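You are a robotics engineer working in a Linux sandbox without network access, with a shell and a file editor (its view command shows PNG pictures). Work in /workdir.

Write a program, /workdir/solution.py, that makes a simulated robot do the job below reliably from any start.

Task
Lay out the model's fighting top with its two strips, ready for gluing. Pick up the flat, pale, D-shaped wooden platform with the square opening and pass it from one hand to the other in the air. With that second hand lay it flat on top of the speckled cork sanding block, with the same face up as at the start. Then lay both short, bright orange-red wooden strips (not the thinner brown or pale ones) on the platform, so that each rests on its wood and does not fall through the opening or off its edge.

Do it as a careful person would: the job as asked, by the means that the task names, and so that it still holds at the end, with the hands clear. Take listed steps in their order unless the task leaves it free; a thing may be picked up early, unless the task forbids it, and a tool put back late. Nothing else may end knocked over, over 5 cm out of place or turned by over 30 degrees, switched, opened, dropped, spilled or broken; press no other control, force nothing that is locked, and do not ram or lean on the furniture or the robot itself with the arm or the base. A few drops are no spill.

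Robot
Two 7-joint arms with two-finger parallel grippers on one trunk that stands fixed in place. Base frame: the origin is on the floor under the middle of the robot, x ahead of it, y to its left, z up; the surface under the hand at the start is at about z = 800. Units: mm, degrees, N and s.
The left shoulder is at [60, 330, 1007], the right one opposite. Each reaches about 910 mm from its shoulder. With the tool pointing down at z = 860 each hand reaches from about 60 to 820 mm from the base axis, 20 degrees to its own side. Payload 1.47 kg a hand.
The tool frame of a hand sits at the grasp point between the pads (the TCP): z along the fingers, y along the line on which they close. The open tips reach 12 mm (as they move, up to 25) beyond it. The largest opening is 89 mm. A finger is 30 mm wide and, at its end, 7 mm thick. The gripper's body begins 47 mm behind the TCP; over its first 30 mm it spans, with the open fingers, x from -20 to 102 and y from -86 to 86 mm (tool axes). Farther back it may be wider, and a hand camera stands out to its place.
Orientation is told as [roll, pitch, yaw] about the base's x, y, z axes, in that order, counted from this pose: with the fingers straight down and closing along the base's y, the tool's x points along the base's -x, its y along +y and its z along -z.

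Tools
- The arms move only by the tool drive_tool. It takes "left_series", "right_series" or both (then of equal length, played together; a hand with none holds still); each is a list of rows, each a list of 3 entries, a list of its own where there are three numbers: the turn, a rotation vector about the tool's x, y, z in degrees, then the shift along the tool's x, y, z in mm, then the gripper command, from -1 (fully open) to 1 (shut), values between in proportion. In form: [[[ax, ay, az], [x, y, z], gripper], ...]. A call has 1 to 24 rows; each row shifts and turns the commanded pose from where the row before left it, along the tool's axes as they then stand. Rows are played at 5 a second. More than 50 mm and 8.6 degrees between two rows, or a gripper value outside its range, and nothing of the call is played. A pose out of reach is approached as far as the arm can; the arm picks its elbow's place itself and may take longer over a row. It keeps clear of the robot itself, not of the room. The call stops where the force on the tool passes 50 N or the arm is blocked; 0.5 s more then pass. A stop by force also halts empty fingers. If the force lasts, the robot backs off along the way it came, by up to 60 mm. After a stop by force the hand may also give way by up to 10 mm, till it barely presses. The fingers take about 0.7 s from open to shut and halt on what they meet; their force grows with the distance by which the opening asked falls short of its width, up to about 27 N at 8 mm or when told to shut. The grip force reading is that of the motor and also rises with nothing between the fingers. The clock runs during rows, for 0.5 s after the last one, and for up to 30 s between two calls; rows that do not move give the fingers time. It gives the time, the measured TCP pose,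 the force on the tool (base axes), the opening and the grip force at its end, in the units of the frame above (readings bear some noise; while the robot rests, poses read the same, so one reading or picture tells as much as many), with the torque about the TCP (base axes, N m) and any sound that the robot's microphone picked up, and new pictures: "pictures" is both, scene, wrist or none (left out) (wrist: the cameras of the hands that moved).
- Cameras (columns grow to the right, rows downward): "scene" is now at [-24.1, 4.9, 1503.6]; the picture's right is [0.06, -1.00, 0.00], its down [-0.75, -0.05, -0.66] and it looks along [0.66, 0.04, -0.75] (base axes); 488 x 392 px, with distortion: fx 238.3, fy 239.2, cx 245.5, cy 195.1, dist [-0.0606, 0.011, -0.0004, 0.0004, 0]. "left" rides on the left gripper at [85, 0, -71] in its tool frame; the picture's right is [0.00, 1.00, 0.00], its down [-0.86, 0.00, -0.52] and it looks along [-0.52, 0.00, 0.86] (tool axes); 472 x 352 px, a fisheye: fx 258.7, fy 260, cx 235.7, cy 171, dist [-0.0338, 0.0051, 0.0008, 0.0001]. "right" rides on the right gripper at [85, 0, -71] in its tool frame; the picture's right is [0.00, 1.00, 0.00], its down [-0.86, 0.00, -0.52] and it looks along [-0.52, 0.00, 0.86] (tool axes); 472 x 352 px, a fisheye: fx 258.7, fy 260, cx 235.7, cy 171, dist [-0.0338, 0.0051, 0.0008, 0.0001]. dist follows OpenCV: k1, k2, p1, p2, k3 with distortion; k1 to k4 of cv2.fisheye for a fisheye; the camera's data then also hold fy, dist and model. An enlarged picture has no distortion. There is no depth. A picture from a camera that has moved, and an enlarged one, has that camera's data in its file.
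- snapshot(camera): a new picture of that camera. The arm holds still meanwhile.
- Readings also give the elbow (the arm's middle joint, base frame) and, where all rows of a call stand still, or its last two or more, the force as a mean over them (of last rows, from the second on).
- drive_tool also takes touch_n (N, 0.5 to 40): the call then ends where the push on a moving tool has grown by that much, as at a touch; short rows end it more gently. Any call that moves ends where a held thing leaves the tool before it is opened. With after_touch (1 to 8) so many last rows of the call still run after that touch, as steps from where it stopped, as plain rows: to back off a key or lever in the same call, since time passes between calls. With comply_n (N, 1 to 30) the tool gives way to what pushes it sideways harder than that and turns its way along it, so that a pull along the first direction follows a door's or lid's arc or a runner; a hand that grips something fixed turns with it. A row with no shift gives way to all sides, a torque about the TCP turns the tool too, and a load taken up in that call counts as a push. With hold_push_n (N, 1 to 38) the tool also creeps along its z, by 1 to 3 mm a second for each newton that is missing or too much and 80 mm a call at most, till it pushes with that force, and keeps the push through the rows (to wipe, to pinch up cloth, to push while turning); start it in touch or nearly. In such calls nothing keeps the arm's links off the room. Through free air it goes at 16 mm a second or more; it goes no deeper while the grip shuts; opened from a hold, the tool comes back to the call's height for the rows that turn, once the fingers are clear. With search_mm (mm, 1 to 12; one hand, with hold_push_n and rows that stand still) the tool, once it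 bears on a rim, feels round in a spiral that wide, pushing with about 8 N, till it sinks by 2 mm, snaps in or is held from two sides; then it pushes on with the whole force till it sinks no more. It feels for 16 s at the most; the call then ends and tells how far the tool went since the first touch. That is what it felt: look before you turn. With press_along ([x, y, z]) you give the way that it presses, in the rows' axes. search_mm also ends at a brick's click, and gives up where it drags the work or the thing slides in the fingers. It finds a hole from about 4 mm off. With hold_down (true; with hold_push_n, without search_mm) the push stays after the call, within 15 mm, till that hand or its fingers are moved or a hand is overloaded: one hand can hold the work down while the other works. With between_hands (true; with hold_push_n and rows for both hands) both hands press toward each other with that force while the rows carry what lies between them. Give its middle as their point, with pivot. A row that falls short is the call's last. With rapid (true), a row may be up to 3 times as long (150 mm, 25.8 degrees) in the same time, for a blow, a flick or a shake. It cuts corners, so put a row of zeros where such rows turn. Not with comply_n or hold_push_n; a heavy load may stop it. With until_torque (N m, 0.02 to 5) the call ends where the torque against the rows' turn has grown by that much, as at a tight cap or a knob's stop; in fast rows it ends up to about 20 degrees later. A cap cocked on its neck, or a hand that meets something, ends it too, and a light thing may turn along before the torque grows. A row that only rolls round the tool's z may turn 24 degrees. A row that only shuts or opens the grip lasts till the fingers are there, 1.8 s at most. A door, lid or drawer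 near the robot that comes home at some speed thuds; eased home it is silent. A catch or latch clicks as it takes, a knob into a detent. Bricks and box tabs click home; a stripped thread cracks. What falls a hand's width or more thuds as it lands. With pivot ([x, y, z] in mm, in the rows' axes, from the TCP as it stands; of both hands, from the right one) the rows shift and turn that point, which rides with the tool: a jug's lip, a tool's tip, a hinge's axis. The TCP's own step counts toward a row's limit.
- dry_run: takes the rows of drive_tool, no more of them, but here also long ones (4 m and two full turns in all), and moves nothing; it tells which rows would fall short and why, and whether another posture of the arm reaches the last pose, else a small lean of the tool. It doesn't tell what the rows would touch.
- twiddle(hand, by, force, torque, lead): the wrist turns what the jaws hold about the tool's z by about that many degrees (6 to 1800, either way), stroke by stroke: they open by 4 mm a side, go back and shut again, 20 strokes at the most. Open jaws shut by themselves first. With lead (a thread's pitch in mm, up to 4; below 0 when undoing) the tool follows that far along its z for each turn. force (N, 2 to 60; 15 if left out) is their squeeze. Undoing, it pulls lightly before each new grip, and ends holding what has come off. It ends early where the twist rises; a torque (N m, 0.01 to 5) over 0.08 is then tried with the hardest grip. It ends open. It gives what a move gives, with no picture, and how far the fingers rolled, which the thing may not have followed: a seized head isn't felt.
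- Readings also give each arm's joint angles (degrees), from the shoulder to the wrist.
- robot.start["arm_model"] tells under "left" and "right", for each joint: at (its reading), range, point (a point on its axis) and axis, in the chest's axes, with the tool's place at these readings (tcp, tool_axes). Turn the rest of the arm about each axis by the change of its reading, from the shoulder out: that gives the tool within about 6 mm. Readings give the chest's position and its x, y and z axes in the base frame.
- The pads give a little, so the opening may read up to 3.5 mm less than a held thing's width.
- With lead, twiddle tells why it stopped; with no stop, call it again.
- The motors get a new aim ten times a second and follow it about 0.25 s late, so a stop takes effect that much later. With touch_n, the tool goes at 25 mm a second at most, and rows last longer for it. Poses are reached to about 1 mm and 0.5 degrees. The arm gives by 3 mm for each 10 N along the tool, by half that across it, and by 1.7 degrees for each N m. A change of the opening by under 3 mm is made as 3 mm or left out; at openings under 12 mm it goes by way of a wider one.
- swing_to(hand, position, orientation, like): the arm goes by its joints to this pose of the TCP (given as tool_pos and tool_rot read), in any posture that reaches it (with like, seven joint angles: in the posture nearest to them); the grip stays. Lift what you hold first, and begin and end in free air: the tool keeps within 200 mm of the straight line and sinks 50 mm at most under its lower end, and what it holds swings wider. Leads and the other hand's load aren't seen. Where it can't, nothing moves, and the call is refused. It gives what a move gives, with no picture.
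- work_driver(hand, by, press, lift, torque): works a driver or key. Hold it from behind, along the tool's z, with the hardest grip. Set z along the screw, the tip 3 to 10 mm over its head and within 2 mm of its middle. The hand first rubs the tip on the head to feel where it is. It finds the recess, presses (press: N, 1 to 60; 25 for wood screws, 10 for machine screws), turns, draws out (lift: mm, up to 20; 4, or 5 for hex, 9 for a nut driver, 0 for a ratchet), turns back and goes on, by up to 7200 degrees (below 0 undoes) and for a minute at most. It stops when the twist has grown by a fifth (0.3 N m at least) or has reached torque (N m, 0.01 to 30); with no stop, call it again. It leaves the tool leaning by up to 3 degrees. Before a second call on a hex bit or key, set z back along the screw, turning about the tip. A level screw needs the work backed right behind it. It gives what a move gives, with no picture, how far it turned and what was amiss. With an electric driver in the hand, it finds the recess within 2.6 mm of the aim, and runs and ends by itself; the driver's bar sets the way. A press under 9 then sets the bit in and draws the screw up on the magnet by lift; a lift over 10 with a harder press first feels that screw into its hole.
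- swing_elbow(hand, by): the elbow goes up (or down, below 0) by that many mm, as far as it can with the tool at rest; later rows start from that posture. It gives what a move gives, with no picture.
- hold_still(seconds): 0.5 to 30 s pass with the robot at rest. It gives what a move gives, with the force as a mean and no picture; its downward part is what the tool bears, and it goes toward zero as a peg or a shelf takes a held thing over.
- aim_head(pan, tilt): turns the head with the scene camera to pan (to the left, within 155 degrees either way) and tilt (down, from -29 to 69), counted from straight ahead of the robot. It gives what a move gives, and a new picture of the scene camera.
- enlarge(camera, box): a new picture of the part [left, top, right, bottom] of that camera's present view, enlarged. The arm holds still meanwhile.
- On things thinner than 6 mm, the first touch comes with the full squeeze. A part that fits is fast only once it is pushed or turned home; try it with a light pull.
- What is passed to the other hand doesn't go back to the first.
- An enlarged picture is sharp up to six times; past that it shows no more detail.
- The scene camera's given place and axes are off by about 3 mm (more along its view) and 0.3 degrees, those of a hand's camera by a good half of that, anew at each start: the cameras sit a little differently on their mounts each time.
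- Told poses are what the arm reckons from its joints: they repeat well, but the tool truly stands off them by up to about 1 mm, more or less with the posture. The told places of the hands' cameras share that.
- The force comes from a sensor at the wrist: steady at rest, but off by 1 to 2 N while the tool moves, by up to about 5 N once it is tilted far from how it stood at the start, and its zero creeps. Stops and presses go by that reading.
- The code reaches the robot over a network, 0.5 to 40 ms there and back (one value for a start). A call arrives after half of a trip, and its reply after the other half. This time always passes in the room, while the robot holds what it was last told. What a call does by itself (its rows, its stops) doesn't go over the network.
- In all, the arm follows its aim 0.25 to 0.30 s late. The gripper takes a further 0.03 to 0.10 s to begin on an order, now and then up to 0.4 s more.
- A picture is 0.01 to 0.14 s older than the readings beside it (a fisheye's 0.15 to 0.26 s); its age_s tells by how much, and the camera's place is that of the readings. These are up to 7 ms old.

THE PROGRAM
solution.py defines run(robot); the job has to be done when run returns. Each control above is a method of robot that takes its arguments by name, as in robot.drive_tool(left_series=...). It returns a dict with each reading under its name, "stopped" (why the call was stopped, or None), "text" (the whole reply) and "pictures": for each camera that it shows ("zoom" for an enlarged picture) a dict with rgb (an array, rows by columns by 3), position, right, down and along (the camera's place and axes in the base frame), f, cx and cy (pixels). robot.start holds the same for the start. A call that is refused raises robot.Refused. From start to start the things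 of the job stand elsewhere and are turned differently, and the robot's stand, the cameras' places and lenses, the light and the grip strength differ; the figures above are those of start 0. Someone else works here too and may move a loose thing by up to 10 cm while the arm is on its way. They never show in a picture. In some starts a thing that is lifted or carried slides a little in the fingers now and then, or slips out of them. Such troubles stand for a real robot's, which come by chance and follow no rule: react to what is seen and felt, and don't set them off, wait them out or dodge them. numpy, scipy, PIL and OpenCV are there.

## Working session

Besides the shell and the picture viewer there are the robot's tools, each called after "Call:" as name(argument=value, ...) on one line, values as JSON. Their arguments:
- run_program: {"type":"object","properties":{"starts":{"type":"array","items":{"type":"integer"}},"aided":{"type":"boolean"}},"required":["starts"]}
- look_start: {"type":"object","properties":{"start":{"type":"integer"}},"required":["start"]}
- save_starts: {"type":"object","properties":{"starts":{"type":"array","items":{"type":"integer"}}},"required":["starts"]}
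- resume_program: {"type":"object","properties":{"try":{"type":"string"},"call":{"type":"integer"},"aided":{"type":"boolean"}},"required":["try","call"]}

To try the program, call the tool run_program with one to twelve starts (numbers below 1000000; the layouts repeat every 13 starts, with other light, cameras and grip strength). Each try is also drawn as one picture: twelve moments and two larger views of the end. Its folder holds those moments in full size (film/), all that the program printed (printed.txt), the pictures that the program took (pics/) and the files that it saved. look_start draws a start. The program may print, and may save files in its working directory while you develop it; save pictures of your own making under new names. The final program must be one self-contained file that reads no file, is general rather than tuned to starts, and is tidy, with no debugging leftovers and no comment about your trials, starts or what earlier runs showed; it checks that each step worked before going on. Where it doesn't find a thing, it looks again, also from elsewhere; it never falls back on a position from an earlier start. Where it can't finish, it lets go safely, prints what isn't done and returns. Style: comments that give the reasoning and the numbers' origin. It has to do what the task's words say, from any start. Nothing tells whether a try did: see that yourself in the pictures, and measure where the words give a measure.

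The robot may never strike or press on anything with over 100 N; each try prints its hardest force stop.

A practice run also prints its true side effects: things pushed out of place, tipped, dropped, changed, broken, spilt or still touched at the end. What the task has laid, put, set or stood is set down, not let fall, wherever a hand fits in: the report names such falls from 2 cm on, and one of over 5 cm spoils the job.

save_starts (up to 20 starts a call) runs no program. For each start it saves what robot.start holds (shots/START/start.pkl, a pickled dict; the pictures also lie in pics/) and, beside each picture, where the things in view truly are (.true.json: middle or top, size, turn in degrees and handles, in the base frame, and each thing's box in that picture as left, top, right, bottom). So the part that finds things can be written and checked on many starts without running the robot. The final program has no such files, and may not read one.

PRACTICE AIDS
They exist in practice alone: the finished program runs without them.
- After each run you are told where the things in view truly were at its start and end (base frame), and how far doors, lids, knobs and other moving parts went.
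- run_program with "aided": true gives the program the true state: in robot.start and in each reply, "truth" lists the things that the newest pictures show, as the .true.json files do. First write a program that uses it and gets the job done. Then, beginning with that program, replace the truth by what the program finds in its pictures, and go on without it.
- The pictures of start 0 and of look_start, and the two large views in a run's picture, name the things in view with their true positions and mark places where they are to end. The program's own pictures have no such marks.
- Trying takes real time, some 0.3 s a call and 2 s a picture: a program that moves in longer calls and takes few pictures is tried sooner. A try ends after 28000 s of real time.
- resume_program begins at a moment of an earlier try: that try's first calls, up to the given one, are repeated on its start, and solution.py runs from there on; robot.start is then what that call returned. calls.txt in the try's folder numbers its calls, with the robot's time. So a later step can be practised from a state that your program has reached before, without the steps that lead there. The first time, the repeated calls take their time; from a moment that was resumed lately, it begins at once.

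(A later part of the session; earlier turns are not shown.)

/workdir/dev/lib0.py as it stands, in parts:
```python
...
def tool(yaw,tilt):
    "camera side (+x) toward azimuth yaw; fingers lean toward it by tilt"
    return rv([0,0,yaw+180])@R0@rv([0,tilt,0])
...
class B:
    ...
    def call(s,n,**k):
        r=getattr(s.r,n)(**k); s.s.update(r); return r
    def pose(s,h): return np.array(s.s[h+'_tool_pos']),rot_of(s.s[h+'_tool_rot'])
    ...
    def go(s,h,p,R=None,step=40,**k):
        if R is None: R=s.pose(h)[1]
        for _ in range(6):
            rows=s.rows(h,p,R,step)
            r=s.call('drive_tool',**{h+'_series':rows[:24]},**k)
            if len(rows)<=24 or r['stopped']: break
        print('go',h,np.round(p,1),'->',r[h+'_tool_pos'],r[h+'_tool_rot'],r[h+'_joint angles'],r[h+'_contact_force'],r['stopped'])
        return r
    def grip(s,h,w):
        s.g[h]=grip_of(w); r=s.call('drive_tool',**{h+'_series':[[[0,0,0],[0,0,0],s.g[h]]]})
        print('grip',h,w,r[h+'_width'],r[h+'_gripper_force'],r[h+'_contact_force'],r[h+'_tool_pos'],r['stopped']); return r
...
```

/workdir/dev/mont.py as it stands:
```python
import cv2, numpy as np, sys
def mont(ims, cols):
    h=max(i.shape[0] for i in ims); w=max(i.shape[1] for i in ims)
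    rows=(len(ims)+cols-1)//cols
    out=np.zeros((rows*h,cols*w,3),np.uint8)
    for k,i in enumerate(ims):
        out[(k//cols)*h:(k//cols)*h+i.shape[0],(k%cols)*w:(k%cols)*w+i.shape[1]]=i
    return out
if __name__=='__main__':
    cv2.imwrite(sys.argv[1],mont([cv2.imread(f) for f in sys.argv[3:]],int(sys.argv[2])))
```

```bash
cd /workdir; cat > dev/pr.sh <<'E'
sed -E "s/'size': \[[^]]*\], //; s/'name': //; s/stopped in row ([0-9]+).*changed by.*/TOUCH \1/; s/'(centre|yaw|tilt|foot_top_z)': //g" $1 | cut -c1-220
E
sh dev/pr.sh runs/005_start10/printed.txt | sed -n '1,26p;58,90p'; P=runs/005_start10/pics;  python3 dev/mont.py dev/m1.png 3 $(ls $P/*png | sed -n '4,9p')
```

```text
go right [ 450 -300 1000] -> [450.2, -300.1, 999.2] [-0.2, 0.1, -90.2] [23.1, -16.8, -16.8, 128.0, -5.1, 68.4, -81.0] [0.0, 0.1, -0.1] None
go left [ 550  200 1000] -> [441.0, 185.8, 1054.7] [9.7, 8.4, -78.1] [156.9, -94.9, -36.3, 111.4, -84.3, 151.3, -175.2] [0.1, 0.5, 0.1] None
grip left 64 64.0 0.1 [0.2, 0.6, 0.4] [440.8, 186.0, 1055.8] None
go left [749.3  94.8 867.4] -> [441.8, 185.9, 1054.7] [9.7, 8.4, -78.6] [160.6, -97.5, -33.2, 111.2, -87.3, 155.4, -175.5] [0.0, 0.2, 0.0] None
  still [441.9, 186.0, 1054.8] [9.7, 8.4, -78.5] 64.0 [0.1, 0.3, 0.2]
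   T {'fighting top', [781.0, 97.0, 805.0], -86.0, 0, [803.0, 806.0]}
go left [749.3  94.8 835.4] -> [441.9, 186.0, 1054.8] [9.7, 8.4, -78.5] [160.6, -97.4, -33.2, 111.2, -87.3, 155.4, -175.5] [0.1, 0.5, 0.1] None
  still [441.9, 186.0, 1054.8] [9.7, 8.4, -78.5] 64.0 [-0.2, 0.4, 0.1]
go left [749.3  94.8 835.4] -> [441.9, 186.0, 1054.8] [9.7, 8.4, -78.5] [160.6, -97.4, -33.2, 111.2, -87.3, 155.4, -175.5] [0.0, 0.5, 0.2] None
  still [441.9, 186.0, 1054.8] [9.7, 8.4, -78.5] 64.0 [0.0, 0.3, 0.3]
   T {'fighting top', [781.0, 97.0, 805.0], -86.0, 0, [803.0, 806.0]}
go left [749.3  94.8 822.4] -> [441.9, 186.0, 1054.8] [9.7, 8.4, -78.5] [160.6, -97.4, -33.2, 111.2, -87.3, 155.4, -175.5] [0.0, 0.2, 0.4] None
  still [441.9, 186.0, 1054.8] [9.7, 8.4, -78.5] 64.0 [0.0, 0.2, 0.2]
grip left 50 49.9 0.1 [-0.3, 0.3, 0.4] [441.9, 186.0, 1054.8] None
  still [441.9, 186.0, 1054.8] [9.7, 8.4, -78.5] 49.9 [0.0, 0.3, 0.3]
   T {'fighting top', [781.0, 97.0, 805.0], -86.0, 0, [803.0, 806.0]}
go left [ 441.9  186.  1074.8] -> [441.9, 186.2, 1059.3] [9.7, 8.4, -78.5] [160.7, -96.6, -33.1, 110.5, -87.0, 155.4, -175.6] [0.2, 0.0, 0.0] None
  still [441.9, 186.2, 1059.2] [9.7, 8.4, -78.5] 49.9 [0.0, 0.3, 0.3]
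   T {'fighting top', [781.0, 97.0, 805.0], -86.0, 0, [803.0, 806.0]}
go left [ 441.9  186.2 1109.2] -> [442.1, 186.0, 1062.5] [9.7, 8.4, -78.6] [160.8, -96.1, -32.9, 110.0, -86.7, 155.4, -175.6] [0.3, -0.2, 0.2] None
go left [560.   31.7 904.4] -> [560.2, 32.2, 904.0] [0.0, 57.8, 90.2] [126.3, -95.5, -89.7, 115.1, -59.5, 44.0, -43.1] [-0.2, -0.3, 0.0] None
  still [560.1, 32.1, 903.9] [0.4, 58.0, 90.5] 49.9 [0.5, 0.4, -0.2]
go left [560.   31.7 904.4] -> [560.1, 32.2, 904.0] [-0.6, 57.9, 89.8] [126.3, -95.6, -89.7, 115.3, -59.7, 43.8, -43.3] [0.4, 0.5, -0.1] None
   T {'fighting top', [781.0, 97.0, 805.0], -86.0, 0, [803.0, 806.0]}
go right [ 560.  -110.7  944.4] -> [559.4, -109.4, 945.1] [0.2, 58.1, -89.9] [23.4, 16.2, -21.0, 115.1, 71.2, 71.2, -126.1] [-0.1, 0.2, 0.1] None
grip right 68 68.0 0.0 [0.2, 0.0, 0.0] [559.7, -110.4, 945.0] None
   T {'fighting top', [781.0, 97.0, 805.0], -86.0, 0, [803.0, 806.0]}
   T {'notched trestletree', [704.0, -177.0, 805.0], -154.0, 4, [803.0, 807.0]}
go right [ 705.9 -177.2  853.5] -> [705.7, -177.5, 853.7] [0.0, 29.9, -154.9] [54.1, 41.7, -48.2, 102.4, 70.4, 32.9, -60.0] [-0.3, 0.5, -0.2] None
go right [ 705.7 -177.5  903.7] -> [705.4, -177.8, 903.1] [0.0, 29.9, -154.9] [57.0, 37.2, -52.7, 102.2, 62.8, 36.2, -54.0] [-0.5, 0.1, 0.1] None
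  still [705.3, -177.6, 902.9] [0.0, 29.9, -154.9] 5.1 [-0.4, 0.1, -0.2]
   T {'fighting top', [781.0, 97.0, 805.0], -86.0, 0, [803.0, 806.0]}
   T {'notched trestletree', [704.0, -177.0, 874.0], -154.0, 4, [873.0, 876.0]}
go right [475.2  48.2 902. ] -> [476.7, 48.7, 903.2] [0.2, 30.0, -77.1] [69.3, 19.7, -39.4, 112.0, 52.9, 54.4, -103.2] [-0.1, 0.8, 0.2] None
   T {'fighting top', [781.0, 97.0, 805.0], -86.0, 0, [803.0, 806.0]}
   T {'notched trestletree', [476.0, 48.0, 875.0], -77.0, 4, [873.0, 876.0]}
   T {'notched trestletree', [471.0, 366.0, 802.0], 180.0, 0, [800.0, 803.0]}
go right [475.2  48.2 870. ] -> [474.8, 48.0, 869.6] [0.0, 30.1, -77.2] [67.4, 22.8, -37.0, 113.3, 56.8, 52.1, -107.2] [-0.4, 0.6, -0.3] None
go right [475.2  48.2 857. ] -> [475.7, 48.8, 860.4] [-0.1, 30.0, -76.6] [66.6, 24.1, -36.1, 113.0, 57.8, 52.0, -108.6] [-0.4, 0.5, 0.3] TOUCH 9
grip right 14 14.1 0.0 [-0.2, 0.3, -0.1] [475.7, 48.8, 860.4] None
go right [475.7  48.8 910.4] -> [475.7, 48.3, 910.4] [0.0, 30.0, -76.6] [67.6, 18.7, -37.7, 111.6, 51.0, 55.0, -102.2] [-0.1, 0.7, 0.1] None
   T {'fighting top', [781.0, 97.0, 805.0], -86.0, 0, [803.0, 806.0]}
   T {'notched trestletree', [475.0, 48.0, 832.0], -76.0, 0, [830.0, 833.0]}
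   T {'notched trestletree', [471.0, 366.0, 802.0], 180.0, 0, [800.0, 803.0]}
go right [ 450 -300 1000] -> [449.0, -300.6, 1000.0] [0.1, 0.1, -90.3] [54.5, -23.8, -43.6, 127.9, -17.1, 70.5, -70.5] [-0.6, 0.5, -0.1] None
go left [471.  370.  886.9] -> [470.3, 369.7, 886.5] [-0.2, 40.1, 89.6] [80.7, -93.7, -81.2, 124.7, -51.9, 81.7, -64.8] [0.4, 0.3, -0.2] None
grip left 62 62.1 0.0 [0.2, 0.0, 0.0] [470.3, 370.1, 886.3] None
   T {'fighting top', [781.0, 97.0, 805.0], -86.0, 0, [803.0, 806.0]}
   T {'notched trestletree', [475.0, 48.0, 832.0], -76.0, 0, [830.0, 833.0]}
   T {'notched trestletree', [471.0, 366.0, 802.0], 180.0, 0, [800.0, 803.0]}
go left [471.  370.  834.9] -> [471.3, 369.6, 835.7] [-0.2, 40.1, 90.1] [79.4, -95.5, -88.0, 126.1, -56.9, 77.7, -67.0] [0.4, 0.3, -0.1] None
go left [471.  370.  834.9] -> [470.8, 370.9, 835.0] [-0.2, 40.0, 90.2] [79.2, -95.5, -88.1, 126.1, -56.9, 77.7, -67.2] [0.7, 0.1, 0.1] None
go left [471.  370.  821.9] -> [470.9, 370.0, 825.7] [0.5, 39.6, 90.1] [79.8, -96.3, -88.8, 125.6, -58.1, 78.3, -67.2] [0.5, 0.5, 0.1] TOUCH 8
grip left 46 44.5 0.1 [0.7, -0.1, 1.4] [471.9, 371.4, 829.8] stopped in row 1 (left hand): the held thing left the tool; the commanded pose is now the measured one
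  still [471.8, 371.4, 829.8] [0.3, 39.6, 90.1] 44.5 [0.8, 0.4, 1.4]
   T {'fighting top', [781.0, 97.0, 805.0], -86.0, 0, [803.0, 806.0]}
   T {'notched trestletree', [475.0, 48.0, 832.0], -76.0, 0, [830.0, 833.0]}
   T {'notched trestletree', [467.0, 366.0, 802.0], 180.0, 0, [800.0, 804.0]}
go left [471.8 371.4 849.8] -> [472.1, 371.6, 849.8] [0.3, 39.6, 90.1] [80.2, -94.8, -85.9, 125.1, -55.5, 79.4, -66.3] [0.6, 0.2, 0.0] None
```

View /workdir/dev/m1.png

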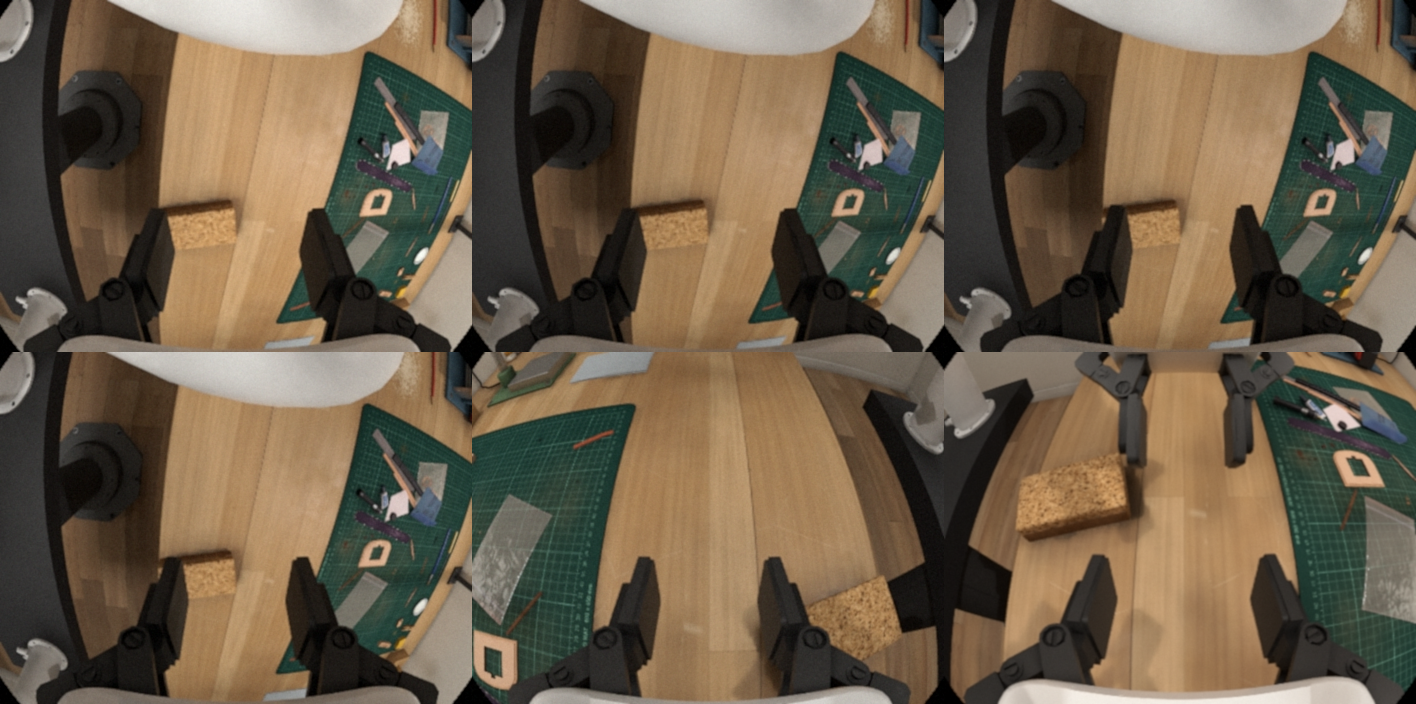

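```bash
cd /workdir; cat >> dev/lib0.py <<'E'
def tip(w): return 12.3+math.sqrt(55**2-(w/2-8.98)**2)-42.04
def tcp(c,R,w,x=-15): return np.array(c)-R@[x,0,tip(w)]
def dirv(a): return np.array([math.cos(math.radians(a)),math.sin(math.radians(a)),0])
Z=np.array([0,0,1.])
def look(b,h,n=('fighting top',)):
    r=b.call('snapshot',camera=h)
    for t in r.get('truth',[]):
        if t['name'] in n: print('   T',{k:t[k] for k in t if k!='box'})
def still(b,h):
    r=b.call('hold_still',seconds=1); print('  still',r[h+'_tool_pos'],r[h+'_tool_rot'],r[h+'_width'],r[h+'_gripper_force'],r[h+'_contact_force'])
E
cat dev/lib0.py > solution.py; cat >> solution.py <<'E'
def run(robot):
    b=B(robot)
    P=np.array([781,97,803.]); T=58
    b.go('right',[450,-300,1000],tool(90,0))
    b.go('left',[500,200,1000],tool(-90,0))
    b.go('left',[550,200,1000],tool(4,20))
    RA=tool(4,T); c=P-21*dirv(4)
    b.grip('left',64)
    b.go('left',tcp(c+40*Z,RA,55),RA); still(b,'left'); look(b,'left')
    for w in (55,54,53,51,47):
        b.go('left',tcp(c+8*Z,RA,55),RA); still(b,'left')
        b.go('left',tcp(c+8*Z,RA,55),RA); still(b,'left')
        b.go('left',tcp(c-5*Z,RA,55),RA,step=1.5,touch_n=2); still(b,'left')
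        b.grip('left',w); still(b,'left'); look(b,'left')
        b.go('left',b.pose('left')[0]+12*Z,step=4); still(b,'left'); look(b,'left')
        b.call('hold_still',seconds=10); still(b,'left'); look(b,'left')
        b.go('left',tcp(c-5*Z,RA,55),RA,step=1.5,touch_n=2)
        b.grip('left',64);look(b,'left')
E
```

```text
(no output)
```

Call:
run_program(starts=[10], aided=true)

```text
start 10: the program ran to its end; ended at 157 s after 97 calls; force stops 0; side effects: none; picture: runs/006_start10/film.png
truly, at the start (base frame, mm): fighting top middle [781.0, 97.0, 805.0], turned -86.0 degrees; sanding block middle [451.0, 42.0, 815.0], turned -167.0 degrees; notched trestletree middle [705.0, -178.0, 805.0], turned -155.0 degrees; notched trestletree middle [471.0, 366.0, 802.0], turned 180.0 degrees
truly, at the end (base frame, mm): fighting top middle [798.0, 90.0, 805.0], turned -120.0 degrees; sanding block middle [451.0, 42.0, 815.0], turned -167.0 degrees; notched trestletree middle [705.0, -178.0, 805.0], turned -155.0 degrees; wood chip middle [736.0, 127.0, 804.0], turned -159.0 degrees; nail file middle [782.0, 149.0, 805.0], turned -12.0 degrees; black bottle cap middle [789.0, 175.0, 807.0], turned -90.0 degrees; pin vice middle [721.0, 191.0, 810.0], turned -22.0 degrees; glue tube middle [748.0, 206.0, 807.0], turned -141.0 degrees; paper scrap middle [795.0, 198.0, 804.0], its own corners [[770.0, 210.0, 803.0], [774.0, 163.0, 803.0], [834.0, 188.0, 804.0], [815.0, 219.0, 806.0]], 100% lying open; glue tube cap middle [736.0, 221.0, 810.0], turned -141.0 degrees; empty zip bag middle [796.0, -20.0, 804.0], its own corners [[774.0, 56.0, 804.0], [729.0, -71.0, 804.0], [816.0, -102.0, 804.0], [861.0, 24.0, 804.0]], 100%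 lying open; narrow lime strip middle [824.0, 215.0, 804.0], turned 151.0 degrees; cutting mat middle [885.0, 50.0, 801.0], turned -90.0 degrees; lime strip middle [806.0, 232.0, 804.0], turned 151.0 degrees; crosstree middle [896.0, 109.0, 804.0], turned -50.0 degrees; flat marker middle [807.0, 253.0, 807.0], turned 156.0 degrees
truly, parts that move: drill switch turns from -12 (shut) to 12 (open) degrees: -12 at the start, -12 to -12 on the way, -12 at the end
0, 1.2, 0.2] stopped in row 11 (left hand): the force on the tool changed by as much as was asked; the commanded pose now lies on the row's line, as far along as the tool got
grip left 64 64.0 0.0 [-0.2, 1.4, -0.2] [750.0, 94.6, 827.6] None
   T {'name': 'fighting top', 'centre': [781.0, 98.0, 805.0], 'size': [57.0, 74.0, 3.0], 'yaw': -87.0, 'tilt': 0, 'foot_top_z': [803.0, 806.0]}
go left [749.3  94.8 835.4] -> [748.9, 95.2, 835.4] [0.0, 58.2, -176.2] [64.6, 64.7, -62.3, 99.8, -37.8, -16.5, 94.6] [0.2, 0.9, -0.3] None
  still [749.0, 94.9, 835.5] [0.1, 58.2, -176.1] 64.0 0.1 [0.1, 1.2, -0.2]
go left [749.3  94.8 835.4] -> [749.0, 94.7, 835.6] [0.2, 57.7, -176.0] [63.9, 63.7, -61.3, 99.5, -38.5, -15.8, 94.2] [0.0, 0.9, 0.0] None
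  still [749.1, 94.9, 835.6] [0.2, 57.7, -176.0] 64.0 0.0 [-0.1, 1.1, 0.0]
go left [749.3  94.8 822.4] -> [749.7, 95.3, 827.3] [0.2, 57.9, -175.7] [64.1, 65.6, -61.8, 99.2, -37.0, -16.3, 94.5] [0.4, 1.4, 0.6] stopped in row 9 (left hand): the force on the tool changed by as much as was asked; the commanded pose now lies on the row's line, as far along as the tool got
  still [749.8, 95.3, 827.3] [0.2, 57.9, -175.7] 64.0 0.1 [0.1, 1.3, -0.1]
grip left 47 53.6 21.8 [-0.1, 1.3, 2.0] [749.8, 95.4, 827.8] None
  still [749.8, 95.4, 827.8] [0.1, 58.0, -175.8] 53.6 22.0 [-0.3, 1.0, 2.4]
   T {'name': 'fighting top', 'centre': [782.0, 98.0, 805.0], 'size': [57.0, 74.0, 3.0], 'yaw': -88.0, 'tilt': 0, 'foot_top_z': [803.0, 806.0]}
go left [749.8  95.4 839.8] -> [749.3, 95.5, 838.4] [0.1, 57.9, -175.8] [64.0, 63.3, -61.2, 99.7, -38.0, -15.3, 93.5] [0.4, 1.2, -0.2] None
  still [749.5, 95.4, 838.7] [0.1, 57.9, -175.8] 53.6 21.7 [0.5, 0.8, -0.1]
   T {'name': 'fighting top', 'centre': [781.0, 98.0, 816.0], 'size': [57.0, 74.0, 3.0], 'yaw': -88.0, 'tilt': 0, 'foot_top_z': [814.0, 817.0]}
  still [749.5, 95.4, 838.8] [0.1, 57.9, -175.8] 44.8 0.0 [0.0, 1.1, -0.2]
   T {'name': 'fighting top', 'centre': [798.0, 90.0, 805.0], 'size': [57.0, 74.0, 3.0], 'yaw': -120.0, 'tilt': 0, 'foot_top_z': [803.0, 806.0]}
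go left [749.3  94.8 822.4] -> [749.5, 95.4, 838.7] [0.1, 57.9, -175.8] [64.0, 63.3, -61.3, 99.7, -38.0, -15.3, 93.5] [-0.1, 0.9, -0.2] stopped in row 1 (left hand): the held thing left the tool; the commanded pose is now the measured one
grip left 64 64.0 0.0 [-0.1, 0.9, -0.1] [749.5, 95.4, 838.7] None
   T {'name': 'fighting top', 'centre': [798.0, 90.0, 805.0], 'size': [57.0, 74.0, 3.0], 'yaw': -120.0, 'tilt': 0, 'foot_top_z': [803.0, 806.0]}
```

```bash
cd /workdir; sh dev/pr.sh runs/006_start10/printed.txt | head -83 | grep -v "835.4\]" | sed -E 's/\[(-?[0-9.]+, ){6}-?[0-9.]+\]//'
```

```text
go right [ 450 -300 1000] -> [449.8, -300.6, 1000.1] [-0.1, 0.2, -89.7]  [-0.3, 0.1, -0.1] None
go left [ 500  200 1000] -> [500.4, 200.7, 1000.6] [0.2, -0.1, 89.9]  [0.4, 0.0, 0.7] None
go left [ 550  200 1000] -> [549.3, 200.2, 1000.5] [0.1, 20.3, -175.8]  [0.1, 0.6, -0.1] None
grip left 64 64.0 0.1 [-0.1, 0.4, 0.2] [549.3, 200.0, 1000.5] None
go left [749.3  94.8 867.4] -> [748.9, 94.1, 866.7] [-0.2, 57.6, -176.4]  [-0.1, 1.7, -0.5] None
  still [749.6, 94.6, 867.4] [-0.3, 57.9, -176.4] 64.0 0.1 [0.4, 1.2, -0.1]
   T {'fighting top', [781.0, 97.0, 805.0], -86.0, 0, [803.0, 806.0]}
  still [749.2, 94.7, 835.3] [0.3, 58.0, -175.4] 64.0 0.1 [0.4, 1.0, -0.2]
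  still [749.1, 94.8, 835.3] [0.3, 58.0, -175.9] 64.0 0.0 [0.0, 1.2, -0.1]
go left [749.3  94.8 822.4] -> [749.9, 94.9, 827.8] [0.6, 58.1, -175.7]  [0.2, 0.7, 0.6] TOUCH 8
  still [749.9, 94.8, 828.1] [-0.3, 58.1, -176.4] 64.0 0.2 [0.2, 0.7, 0.6]
grip left 55 55.2 0.2 [0.6, 0.7, 1.3] [749.7, 94.8, 828.6] None
  still [749.7, 94.9, 828.5] [0.0, 58.2, -176.1] 55.2 0.3 [0.8, 1.1, 1.8]
   T {'fighting top', [781.0, 98.0, 805.0], -87.0, 0, [803.0, 806.0]}
go left [749.7  94.9 840.5] -> [749.4, 94.6, 840.0] [-0.3, 58.1, -176.4]  [-0.2, 0.9, -0.5] None
  still [749.6, 94.6, 840.1] [-0.3, 58.1, -176.4] 54.7 0.1 [0.0, 1.0, -0.2]
   T {'fighting top', [781.0, 98.0, 805.0], -87.0, 0, [803.0, 806.0]}
  still [749.6, 94.6, 840.1] [-0.3, 58.1, -176.4] 54.7 0.1 [0.0, 0.7, -0.5]
   T {'fighting top', [781.0, 98.0, 805.0], -87.0, 0, [803.0, 806.0]}
go left [749.3  94.8 822.4] -> [749.8, 94.8, 828.5] [-0.2, 58.1, -176.3]  [0.4, 0.8, 0.9] TOUCH 10
grip left 64 64.0 0.1 [0.0, 1.0, 0.2] [749.7, 94.9, 828.3] None
   T {'fighting top', [781.0, 98.0, 805.0], -87.0, 0, [803.0, 806.0]}
  still [748.8, 94.6, 835.9] [0.0, 57.7, -175.7] 64.0 0.0 [0.1, 0.9, -0.2]
  still [749.5, 94.6, 834.7] [-0.1, 58.2, -176.3] 64.0 0.1 [0.4, 1.0, -0.1]
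go left [749.3  94.8 822.4] -> [749.8, 95.2, 827.7] [0.0, 58.2, -176.2]  [0.1, 1.3, 0.4] TOUCH 7
  still [749.8, 95.2, 827.8] [-0.1, 58.2, -176.2] 64.0 0.1 [0.2, 1.2, 0.2]
grip left 54 54.1 0.0 [0.0, 0.8, 0.1] [749.9, 95.2, 827.9] None
  still [749.9, 95.2, 827.9] [-0.1, 58.2, -176.2] 54.1 0.1 [-0.1, 1.3, 0.5]
   T {'fighting top', [781.0, 98.0, 805.0], -87.0, 0, [803.0, 806.0]}
go left [749.9  95.2 839.9] -> [749.6, 94.6, 840.0] [-0.1, 58.2, -176.2]  [0.1, 1.1, -0.1] None
  still [749.7, 94.6, 840.0] [-0.1, 58.2, -176.3] 54.1 0.1 [0.1, 1.1, -0.5]
   T {'fighting top', [781.0, 98.0, 805.0], -87.0, 0, [803.0, 806.0]}
  still [749.7, 94.6, 840.0] [-0.1, 58.2, -176.2] 54.1 0.0 [-0.1, 1.0, 0.0]
   T {'fighting top', [781.0, 98.0, 805.0], -87.0, 0, [803.0, 806.0]}
go left [749.3  94.8 822.4] -> [749.6, 94.9, 828.3] [0.2, 57.7, -176.0]  [0.0, 0.7, 0.7] TOUCH 11
grip left 64 64.0 0.1 [0.0, 0.9, -0.1] [749.5, 94.9, 828.1] None
   T {'fighting top', [781.0, 98.0, 805.0], -87.0, 0, [803.0, 806.0]}
  still [748.4, 94.5, 835.2] [0.0, 58.2, -175.6] 64.0 0.1 [-0.2, 0.9, -0.2]
  still [749.3, 94.8, 836.3] [0.2, 57.7, -176.0] 64.0 0.1 [0.4, 1.0, -0.6]
go left [749.3  94.8 822.4] -> [749.7, 95.0, 827.9] [0.1, 58.2, -176.0]  [0.6, 0.6, 0.7] TOUCH 8
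  still [749.8, 95.2, 828.0] [0.1, 58.2, -176.1] 64.0 0.0 [0.2, 1.3, -0.1]
grip left 53 54.1 2.0 [-0.1, 0.8, 0.2] [749.8, 95.2, 828.1] None
  still [749.8, 95.2, 828.1] [0.1, 58.2, -176.1] 54.1 1.1 [0.3, 0.8, 0.1]
   T {'fighting top', [781.0, 98.0, 805.0], -87.0, 0, [803.0, 806.0]}
go left [749.8  95.2 840.1] -> [749.7, 95.0, 840.0] [0.1, 58.2, -176.0]  [-0.1, 1.2, -0.5] None
  still [749.7, 95.0, 839.9] [0.1, 58.2, -176.1] 54.1 1.4 [0.0, 1.3, -0.2]
   T {'fighting top', [781.0, 98.0, 817.0], -87.0, 0, [815.0, 818.0]}
  still [749.7, 94.9, 839.9] [0.1, 58.2, -176.1] 54.1 2.2 [0.2, 0.9, -0.2]
   T {'fighting top', [781.0, 98.0, 817.0], -87.0, 0, [815.0, 818.0]}
go left [749.3  94.8 822.4] -> [749.1, 94.8, 828.1] [0.1, 58.2, -176.0]  [0.1, 0.9, 0.6] TOUCH 10
grip left 64 63.7 0.1 [-0.3, 1.0, 0.1] [749.1, 94.4, 828.2] None
   T {'fighting top', [780.0, 98.0, 805.0], -87.0, 0, [803.0, 806.0]}
  still [748.5, 95.1, 835.6] [0.2, 57.7, -176.0] 63.7 0.1 [-0.2, 1.2, -0.6]
  still [749.6, 94.3, 835.5] [-0.8, 58.2, -176.9] 63.7 0.0 [-0.3, 1.1, -0.2]
go left [749.3  94.8 822.4] -> [749.9, 95.1, 827.7] [0.1, 57.7, -175.6]  [0.4, 0.9, 0.2] TOUCH 8
  still [749.9, 95.2, 827.8] [0.2, 57.7, -175.4] 63.7 0.1 [0.1, 0.8, 0.0]
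grip left 51 54.1 18.5 [0.2, 0.9, -0.3] [749.6, 94.8, 828.0] None
  still [749.6, 94.9, 828.0] [0.1, 57.8, -176.0] 54.1 18.0 [0.0, 0.9, 0.1]
   T {'fighting top', [780.0, 98.0, 805.0], -87.0, 0, [803.0, 806.0]}
go left [749.6  94.9 840. ] -> [749.6, 94.9, 839.0] [0.1, 57.7, -176.0]  [0.0, 1.1, -0.1] None
  still [749.4, 94.7, 839.6] [0.1, 57.8, -176.0] 54.1 18.4 [0.2, 1.0, -0.2]
   T {'fighting top', [780.0, 98.0, 817.0], -87.0, 0, [815.0, 818.0]}
  still [749.4, 94.7, 839.7] [0.1, 57.8, -176.0] 54.1 18.4 [0.0, 1.2, -0.5]
   T {'fighting top', [780.0, 98.0, 817.0], -87.0, 0, [815.0, 818.0]}
go left [749.3  94.8 822.4] -> [750.1, 94.6, 827.7] [0.1, 58.2, -175.6]  [0.0, 1.2, 0.2] TOUCH 11
grip left 64 64.0 0.0 [-0.2, 1.4, -0.2] [750.0, 94.6, 827.6] None
   T {'fighting top', [781.0, 98.0, 805.0], -87.0, 0, [803.0, 806.0]}
  still [749.0, 94.9, 835.5] [0.1, 58.2, -176.1] 64.0 0.1 [0.1, 1.2, -0.2]
  still [749.1, 94.9, 835.6] [0.2, 57.7, -176.0] 64.0 0.0 [-0.1, 1.1, 0.0]
go left [749.3  94.8 822.4] -> [749.7, 95.3, 827.3] [0.2, 57.9, -175.7]  [0.4, 1.4, 0.6] TOUCH 9
  still [749.8, 95.3, 827.3] [0.2, 57.9, -175.7] 64.0 0.1 [0.1, 1.3, -0.1]
grip left 47 53.6 21.8 [-0.1, 1.3, 2.0] [749.8, 95.4, 827.8] None
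  still [749.8, 95.4, 827.8] [0.1, 58.0, -175.8] 53.6 22.0 [-0.3, 1.0, 2.4]
```

```bash
cd /workdir; cat dev/lib0.py > solution.py; cat >> solution.py <<'E'
def run(robot):
    b=B(robot)
    import builtins
    def truth():
        r=b.call('snapshot',camera='left')
        return [t for t in r['truth'] if t['name']=='fighting top'][0]
    T=58
    b.go('left',[500,200,1000],tool(-90,0))
    b.go('left',[550,200,1000],tool(4,20))
    b.grip('left',66)
    b.go('left',[750,95,880],tool(4,T))
    for a,w in ((21,47),(21,51.5),(14,47),(14,52.5),(17,0),(0,0),(21,47)):
        t=truth(); az=t['yaw']+90; P=np.array(t['centre']); P[2]=803
        if abs(az)>40: break
        RA=tool(az,T); c=P-a*dirv(az)
        b.go('left',tcp(c+8*Z,RA,55),RA)
        b.go('left',tcp(c-5*Z,RA,55),RA,step=1.5,touch_n=2)
        b.grip('left',w)
        b.go('left',b.pose('left')[0]+8*Z,step=4)
        L=[]
        for k in range(8):
            r=b.call('hold_still',seconds=4); L.append((r['left_width'],r['left_gripper_force']))
        t2=truth()
        print('RES',a,w,L,t['centre'],t['yaw'],t2['centre'],t2['yaw'],t2['tilt'])
        b.go('left',tcp(c-5*Z,RA,55),RA,step=1.5,touch_n=2)
        b.grip('left',66)
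        b.go('left',tcp(c+30*Z,RA,55),RA)
E
```

```text
(no output)
```

Call:
run_program(starts=[10,23,3], aided=true)

```text
start 10: the program ran to its end; ended at 323 s after 123 calls; force stops 0; side effects: none; picture: runs/007_start10/film.png
truly, at the start (base frame, mm): fighting top middle [781.0, 97.0, 805.0], turned -86.0 degrees; sanding block middle [451.0, 42.0, 815.0], turned -167.0 degrees; notched trestletree middle [705.0, -178.0, 805.0], turned -155.0 degrees; notched trestletree middle [471.0, 366.0, 802.0], turned 180.0 degrees
truly, at the end (base frame, mm): fighting top middle [808.0, 91.0, 805.0], turned -130.0 degrees; sanding block middle [451.0, 42.0, 815.0], turned -167.0 degrees; notched trestletree middle [705.0, -178.0, 805.0], turned -155.0 degrees; notched trestletree middle [471.0, 366.0, 802.0], turned 180.0 degrees; wood chip middle [736.0, 127.0, 804.0], turned -159.0 degrees; wood chip middle [747.0, 139.0, 804.0], turned -47.0 degrees; nail file middle [783.0, 153.0, 805.0], turned -10.0 degrees; black bottle cap middle [789.0, 175.0, 807.0], turned -91.0 degrees; walnut batten middle [740.0, 32.0, 804.0], turned -124.0 degrees; paper scrap middle [797.0, 199.0, 804.0], its own corners [[772.0, 212.0, 803.0], [774.0, 164.0, 803.0], [835.0, 187.0, 804.0], [817.0, 220.0, 806.0]], 100% lying open; glue tube middle [748.0, 206.0, 807.0], turned -141.0 degrees; narrow lime strip middle [824.0, 215.0, 804.0], turned 151.0 degrees; crosstree middle [896.0, 109.0, 804.0], turned -50.0 degrees; empty zip bag middle [796.0, -20.0, 804.0], its own corners [[774.0, 56.0, 804.0], [729.0, -71.0, 804.0], [816.0, -102.0, 804.0], [861.0, 24.0, 804.0]], 100% lying open; lime strip middle [806.0, 232.0, 804.0], turned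 151.0 degrees; cutting mat middle [885.0, 50.0, 801.0], turned -90.0 degrees
 68.4, -59.5, 88.2, -42.9, -33.9, 87.3] [0.2, 1.3, -0.3] None
go left [784.5 103.4 822.4] -> [784.2, 102.8, 829.4] [-0.3, 58.1, 166.6] [49.4, 69.2, -59.4, 88.0, -41.8, -34.6, 86.4] [0.1, 0.8, 0.7] stopped in row 7 (left hand): the force on the tool changed by as much as was asked; the commanded pose now lies on the row's line, as far along as the tool got
grip left 0 0.0 22.3 [-1.4, 0.3, 2.7] [784.4, 102.2, 831.4] None
go left [784.4 102.2 839.4] -> [784.3, 103.6, 837.7] [0.0, 57.9, 167.0] [49.0, 67.4, -58.7, 88.1, -43.8, -33.9, 86.8] [0.1, 0.7, 0.3] None
RES 0 0 [(0.0, 21.6), (0.0, 21.6), (0.0, 22.1), (0.0, 21.7), (0.0, 22.1), (0.0, 21.6), (0.0, 21.4), (0.0, 22.0)] [795.0, 101.0, 805.0] -103.0 [799.0, 110.0, 805.0] -103.0 0
go left [784.5 103.4 822.4] -> [784.2, 103.4, 831.7] [0.0, 57.9, 166.9] [49.0, 68.3, -58.6, 88.1, -42.5, -34.1, 86.2] [0.0, 1.0, -0.2] stopped in row 6 (left hand): the force on the tool changed by as much as was asked; the commanded pose now lies on the row's line, as far along as the tool got
grip left 66 66.4 0.0 [0.0, 1.1, -0.3] [784.4, 103.5, 831.4] None
go left [784.5 103.4 857.4] -> [784.7, 103.1, 857.7] [0.1, 58.0, 167.0] [48.3, 63.7, -57.2, 88.4, -47.3, -32.3, 86.9] [0.0, 1.4, -0.1] None
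go left [765.1 105.1 835.4] -> [764.9, 105.3, 835.9] [0.0, 58.0, 166.9] [53.0, 66.8, -60.4, 94.9, -39.4, -36.5, 83.1] [0.0, 0.9, -0.3] None
go left [765.1 105.1 822.4] -> [765.1, 104.6, 826.2] [0.0, 58.0, 167.5] [53.1, 68.1, -60.0, 94.9, -37.4, -36.2, 82.5] [0.4, 0.9, 0.5] stopped in row 9 (left hand): the force on the tool changed by as much as was asked; the commanded pose now lies on the row's line, as far along as the tool got
grip left 47 53.6 22.3 [-0.1, 0.8, 2.2] [764.8, 105.6, 827.8] None
go left [764.8 105.6 835.8] -> [764.4, 105.4, 833.5] [0.1, 58.0, 167.5] [53.2, 66.8, -59.9, 95.3, -38.3, -36.0, 82.4] [-0.2, 1.2, -0.3] None
RES 21 47 [(53.6, 21.8), (53.6, 21.8), (53.6, 21.6), (48.0, 0.0), (48.0, 0.0), (48.0, 0.0), (48.0, 0.1), (48.0, 0.0)] [796.0, 98.0, 805.0] -103.0 [808.0, 91.0, 805.0] -130.0 0
go left [765.1 105.1 822.4] -> [764.5, 105.4, 833.7] [0.1, 58.1, 167.5] [53.2, 66.8, -60.0, 95.3, -38.3, -36.0, 82.4] [0.0, 1.2, -0.1] stopped in row 1 (left hand): the held thing left the tool; the commanded pose is now the measured one
grip left 66 65.9 0.1 [0.1, 1.1, -0.1] [764.6, 105.4, 833.7] None
go left [765.1 105.1 857.4] -> [765.2, 105.2, 857.0] [0.0, 58.0, 166.9] [52.3, 62.6, -59.0, 95.4, -42.8, -34.8, 82.6] [-0.3, 1.5, 0.0] None

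start 23: the program ran to its end; ended at 335 s after 123 calls; force stops 0; side effects: none; picture: runs/007_start23/film.png
truly, at the start (base frame, mm): fighting top middle [781.0, 97.0, 805.0], turned -86.0 degrees; sanding block middle [451.0, 42.0, 815.0], turned -167.0 degrees; notched trestletree middle [705.0, -178.0, 805.0], turned -155.0 degrees; notched trestletree middle [471.0, 366.0, 802.0], turned 180.0 degrees; walnut batten middle [741.0, 37.0, 804.0], turned -129.0 degrees; empty zip bag middle [796.0, -20.0, 804.0], its own corners [[774.0, 56.0, 804.0], [729.0, -71.0, 804.0], [816.0, -102.0, 804.0], [861.0, 24.0, 804.0]], 100% lying open; pin vice middle [721.0, 191.0, 810.0], turned -22.0 degrees; glue tube cap middle [736.0, 221.0, 810.0], turned -141.0 degrees; glue tube middle [748.0, 206.0, 807.0], turned -141.0 degrees; marker cap middle [755.0, 276.0, 807.0], turned 156.0 degrees; steel rule middle [761.0, 270.0, 803.0], turned 151.0 degrees; nail file middle [782.0, 149.0, 805.0], turned -12.0 degrees; cotton rag middle [740.0, -398.0, 801.0], its own corners [[664.0, -344.0, 801.0], [665.0, -346.0, 803.0], [815.0, -348.0, 802.0], [814.0, -347.0, 801.0]], 52% lying open
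truly, at the end (base frame, mm): fighting top middle [804.0, 93.0, 805.0], turned -121.0 degrees; sanding block middle [451.0, 42.0, 815.0], turned -167.0 degrees; notched trestletree middle [705.0, -178.0, 805.0], turned -155.0 degrees; notched trestletree middle [471.0, 366.0, 802.0], turned 180.0 degrees; wood chip middle [752.0, 132.0, 804.0], turned -57.0 degrees; nail file middle [782.0, 153.0, 805.0], turned -11.0 degrees; walnut batten middle [741.0, 37.0, 804.0], turned -130.0 degrees; paper scrap middle [797.0, 199.0, 804.0], its own corners [[773.0, 213.0, 803.0], [774.0, 165.0, 803.0], [835.0, 186.0, 804.0], [818.0, 219.0, 806.0]], 100% lying open; pin vice middle [721.0, 191.0, 810.0], turned -22.0 degrees; narrow lime strip middle [824.0, 215.0, 804.0], turned 151.0 degrees; crosstree middle [896.0, 109.0, 804.0], turned -50.0 degrees; cutting mat middle [885.0, 50.0, 801.0], turned -90.0 degrees; lime strip middle [806.0, 232.0, 804.0], turned 151.0 degrees; wood chip middle [824.0, 229.0, 805.0], turned -30.0 degrees; empty zip bag middle [796.0, -20.0, 804.0], its own corners [[774.0, 56.0, 804.0], [729.0, -71.0, 804.0], [816.0, -102.0, 804.0], [861.0, 24.0, 804.0]], 100% lying open; flat marker middle [807.0, 253.0, 807.0], turned 156.0 degrees
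t [792.7  98.4 822.4] -> [793.1, 98.5, 826.3] [-0.1, 57.7, 150.0] [18.4, 59.6, -18.6, 79.0, -56.9, -31.7, 55.6] [0.2, 0.1, 0.6] stopped in row 9 (left hand): the force on the tool changed by as much as was asked; the commanded pose now lies on the row's line, as far along as the tool got
grip left 0 56.4 26.7 [0.4, -0.5, 2.6] [792.9, 98.5, 827.4] None
go left [792.9  98.5 835.4] -> [792.6, 98.7, 833.8] [-0.1, 57.8, 150.1] [18.3, 58.4, -18.4, 79.5, -57.8, -31.4, 56.0] [0.3, -0.2, 0.1] None
RES 0 0 [(56.4, 26.8), (56.4, 26.2), (56.4, 25.9), (56.4, 26.1), (56.4, 27.1), (56.4, 27.1), (56.4, 26.6), (56.4, 26.9)] [802.0, 93.0, 805.0] -120.0 [802.0, 93.0, 811.0] -120.0 0
go left [792.7  98.4 822.4] -> [793.1, 97.7, 827.3] [-0.1, 57.9, 150.0] [18.5, 59.4, -18.5, 79.2, -56.3, -31.7, 55.0] [0.2, 0.1, 1.0] stopped in row 8 (left hand): the force on the tool changed by as much as was asked; the commanded pose now lies on the row's line, as far along as the tool got
grip left 66 65.5 0.0 [0.0, 0.1, 0.2] [793.0, 97.7, 827.1] None
go left [792.7  98.4 857.4] -> [792.5, 98.4, 857.4] [-0.1, 58.1, 149.6] [16.2, 55.5, -15.7, 79.4, -63.1, -29.7, 58.8] [0.1, 0.0, 0.1] None
go left [775.5 107.9 835.4] -> [776.0, 108.6, 835.7] [0.1, 58.0, 150.2] [20.1, 55.5, -20.4, 87.0, -52.6, -34.8, 50.7] [0.5, 0.1, 0.1] None
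go left [775.5 107.9 822.4] -> [775.7, 107.1, 828.9] [-0.1, 58.0, 150.0] [20.5, 56.3, -20.6, 87.1, -51.1, -35.2, 49.6] [0.3, -0.5, 1.0] stopped in row 7 (left hand): the force on the tool changed by as much as was asked; the commanded pose now lies on the row's line, as far along as the tool got
grip left 47 53.5 16.6 [0.3, -0.3, 0.0] [775.4, 108.5, 829.6] None
go left [775.4 108.5 837.6] -> [775.9, 108.2, 838.0] [0.0, 58.0, 150.1] [19.9, 55.0, -20.0, 87.3, -52.9, -34.4, 50.6] [0.1, -0.3, 0.0] None
RES 21 47 [(53.5, 16.7), (53.5, 16.5), (53.5, 16.5), (53.5, 16.6), (53.5, 16.2), (53.5, 16.8), (53.5, 17.1), (53.5, 16.4)] [803.0, 92.0, 805.0] -120.0 [804.0, 93.0, 814.0] -121.0 0
go left [775.5 107.9 822.4] -> [775.7, 108.2, 828.2] [0.0, 58.0, 150.1] [20.1, 56.3, -20.2, 87.1, -51.2, -35.0, 49.2] [0.5, -0.2, 0.6] stopped in row 10 (left hand): the force on the tool changed by as much as was asked; the commanded pose now lies on the row's line, as far along as the tool got
grip left 66 65.5 0.0 [0.3, -0.2, -0.1] [775.7, 108.2, 828.0] None
go left [775.5 107.9 857.4] -> [775.4, 108.1, 857.7] [0.0, 58.0, 150.1] [18.6, 52.1, -18.2, 87.8, -56.4, -32.6, 52.4] [0.0, -0.1, -0.1] None

start 3: the program ran to its end; ended at 341 s after 123 calls; force stops 0; side effects: batten was pushed out of place; picture: runs/007_start3/film.png
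truly, at the start (base frame, mm): fighting top middle [781.0, 97.0, 805.0], turned -86.0 degrees; sanding block middle [438.0, -43.0, 815.0], turned -119.0 degrees; notched trestletree middle [775.0, -166.0, 805.0], turned 65.0 degrees; notched trestletree middle [423.0, 227.0, 802.0], turned -100.0 degrees; pin vice middle [721.0, 191.0, 810.0], turned -22.0 degrees
truly, at the end (base frame, mm): fighting top middle [795.0, 101.0, 805.0], turned -101.0 degrees; sanding block middle [438.0, -43.0, 815.0], turned -119.0 degrees; notched trestletree middle [775.0, -166.0, 805.0], turned 65.0 degrees; notched trestletree middle [423.0, 227.0, 802.0], turned -100.0 degrees; wood chip middle [752.0, 132.0, 804.0], turned -57.0 degrees; wood chip middle [736.0, 127.0, 804.0], turned -159.0 degrees; nail file middle [783.0, 154.0, 805.0], turned -11.0 degrees; walnut batten middle [791.0, 54.0, 804.0], turned -3.0 degrees; black bottle cap middle [789.0, 176.0, 807.0], turned -91.0 degrees; pin vice middle [721.0, 191.0, 810.0], turned -22.0 degrees; glue tube middle [748.0, 206.0, 807.0], turned -141.0 degrees; paper scrap middle [797.0, 200.0, 804.0], its own corners [[773.0, 213.0, 803.0], [774.0, 166.0, 803.0], [835.0, 187.0, 804.0], [818.0, 220.0, 806.0]], 100% lying open; glue tube cap middle [736.0, 221.0, 810.0], turned -141.0 degrees; narrow lime strip middle [824.0, 215.0, 804.0], turned 151.0 degrees; lime strip middle [806.0, 232.0, 804.0], turned 151.0 degrees; crosstree middle [896.0, 109.0, 804.0], turned -50.0 degrees
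85.4 102.1 822.4] -> [785.4, 102.1, 828.7] [0.0, 58.3, 169.4] [9.5, 50.1, 7.4, 78.3, -138.4, 9.1, 135.8] [0.1, -0.1, 0.2] stopped in row 6 (left hand): the force on the tool changed by as much as was asked; the commanded pose now lies on the row's line, as far along as the tool got
grip left 0 56.6 27.5 [-0.2, 0.0, 0.0] [785.3, 101.6, 829.8] None
go left [785.3 101.6 837.8] -> [785.4, 101.4, 837.3] [0.0, 58.3, 169.0] [9.6, 49.3, 7.0, 78.4, -137.3, 8.1, 134.7] [-0.1, -0.3, -0.4] None
RES 0 0 [(56.6, 28.0), (56.6, 27.9), (56.6, 27.6), (56.6, 28.4), (56.6, 27.4), (56.6, 28.2), (56.6, 27.8), (56.6, 27.7)] [796.0, 100.0, 805.0] -101.0 [796.0, 99.0, 814.0] -101.0 0
go left [785.4 102.1 822.4] -> [785.1, 102.5, 828.8] [0.0, 57.8, 169.1] [9.2, 50.2, 7.5, 78.1, -137.4, 8.4, 134.4] [0.0, -0.2, 0.6] stopped in row 9 (left hand): the force on the tool changed by as much as was asked; the commanded pose now lies on the row's line, as far along as the tool got
grip left 66 65.5 0.0 [-0.1, 0.0, 0.0] [785.0, 102.5, 828.7] None
go left [785.4 102.1 857.4] -> [785.0, 102.0, 855.3] [0.0, 57.9, 169.0] [10.5, 47.3, 5.0, 78.9, -132.1, 6.1, 130.7] [-0.4, -0.1, -0.5] None
go left [763.8 106.1 835.4] -> [764.8, 106.3, 837.6] [0.1, 58.2, 169.1] [6.9, 45.4, 10.8, 85.4, -141.3, 11.5, 137.2] [-0.1, -0.6, -0.2] None
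go left [763.8 106.1 822.4] -> [764.5, 105.6, 826.4] [0.0, 58.2, 169.0] [6.3, 46.6, 12.0, 85.4, -142.8, 12.7, 137.9] [0.2, -0.3, 0.6] stopped in row 11 (left hand): the force on the tool changed by as much as was asked; the commanded pose now lies on the row's line, as far along as the tool got
grip left 47 53.8 21.6 [-0.7, -0.4, 2.5] [764.4, 105.7, 827.9] None
go left [764.4 105.7 835.9] -> [763.8, 105.9, 833.9] [-0.1, 57.7, 168.9] [6.8, 45.7, 11.0, 85.4, -140.5, 11.3, 136.2] [-0.1, -0.2, -0.1] None
RES 21 47 [(53.8, 21.9), (53.8, 20.9), (53.8, 21.7), (53.8, 21.5), (53.8, 22.0), (53.8, 21.6), (53.8, 21.8), (53.8, 22.2)] [795.0, 100.0, 805.0] -101.0 [795.0, 101.0, 811.0] -101.0 0
go left [763.8 106.1 822.4] -> [764.1, 105.5, 827.6] [0.0, 58.2, 169.1] [6.0, 46.4, 12.4, 85.6, -142.6, 12.9, 137.5] [-0.1, -0.1, 0.9] stopped in row 7 (left hand): the force on the tool changed by as much as was asked; the commanded pose now lies on the row's line, as far along as the tool got
grip left 66 65.9 0.0 [-0.2, -0.3, 0.4] [764.0, 105.5, 827.5] None
go left [763.8 106.1 857.4] -> [764.0, 106.4, 858.8] [-0.1, 58.0, 169.0] [7.0, 43.0, 10.1, 86.1, -137.0, 9.7, 133.4] [-0.2, -0.3, 0.0] None
```

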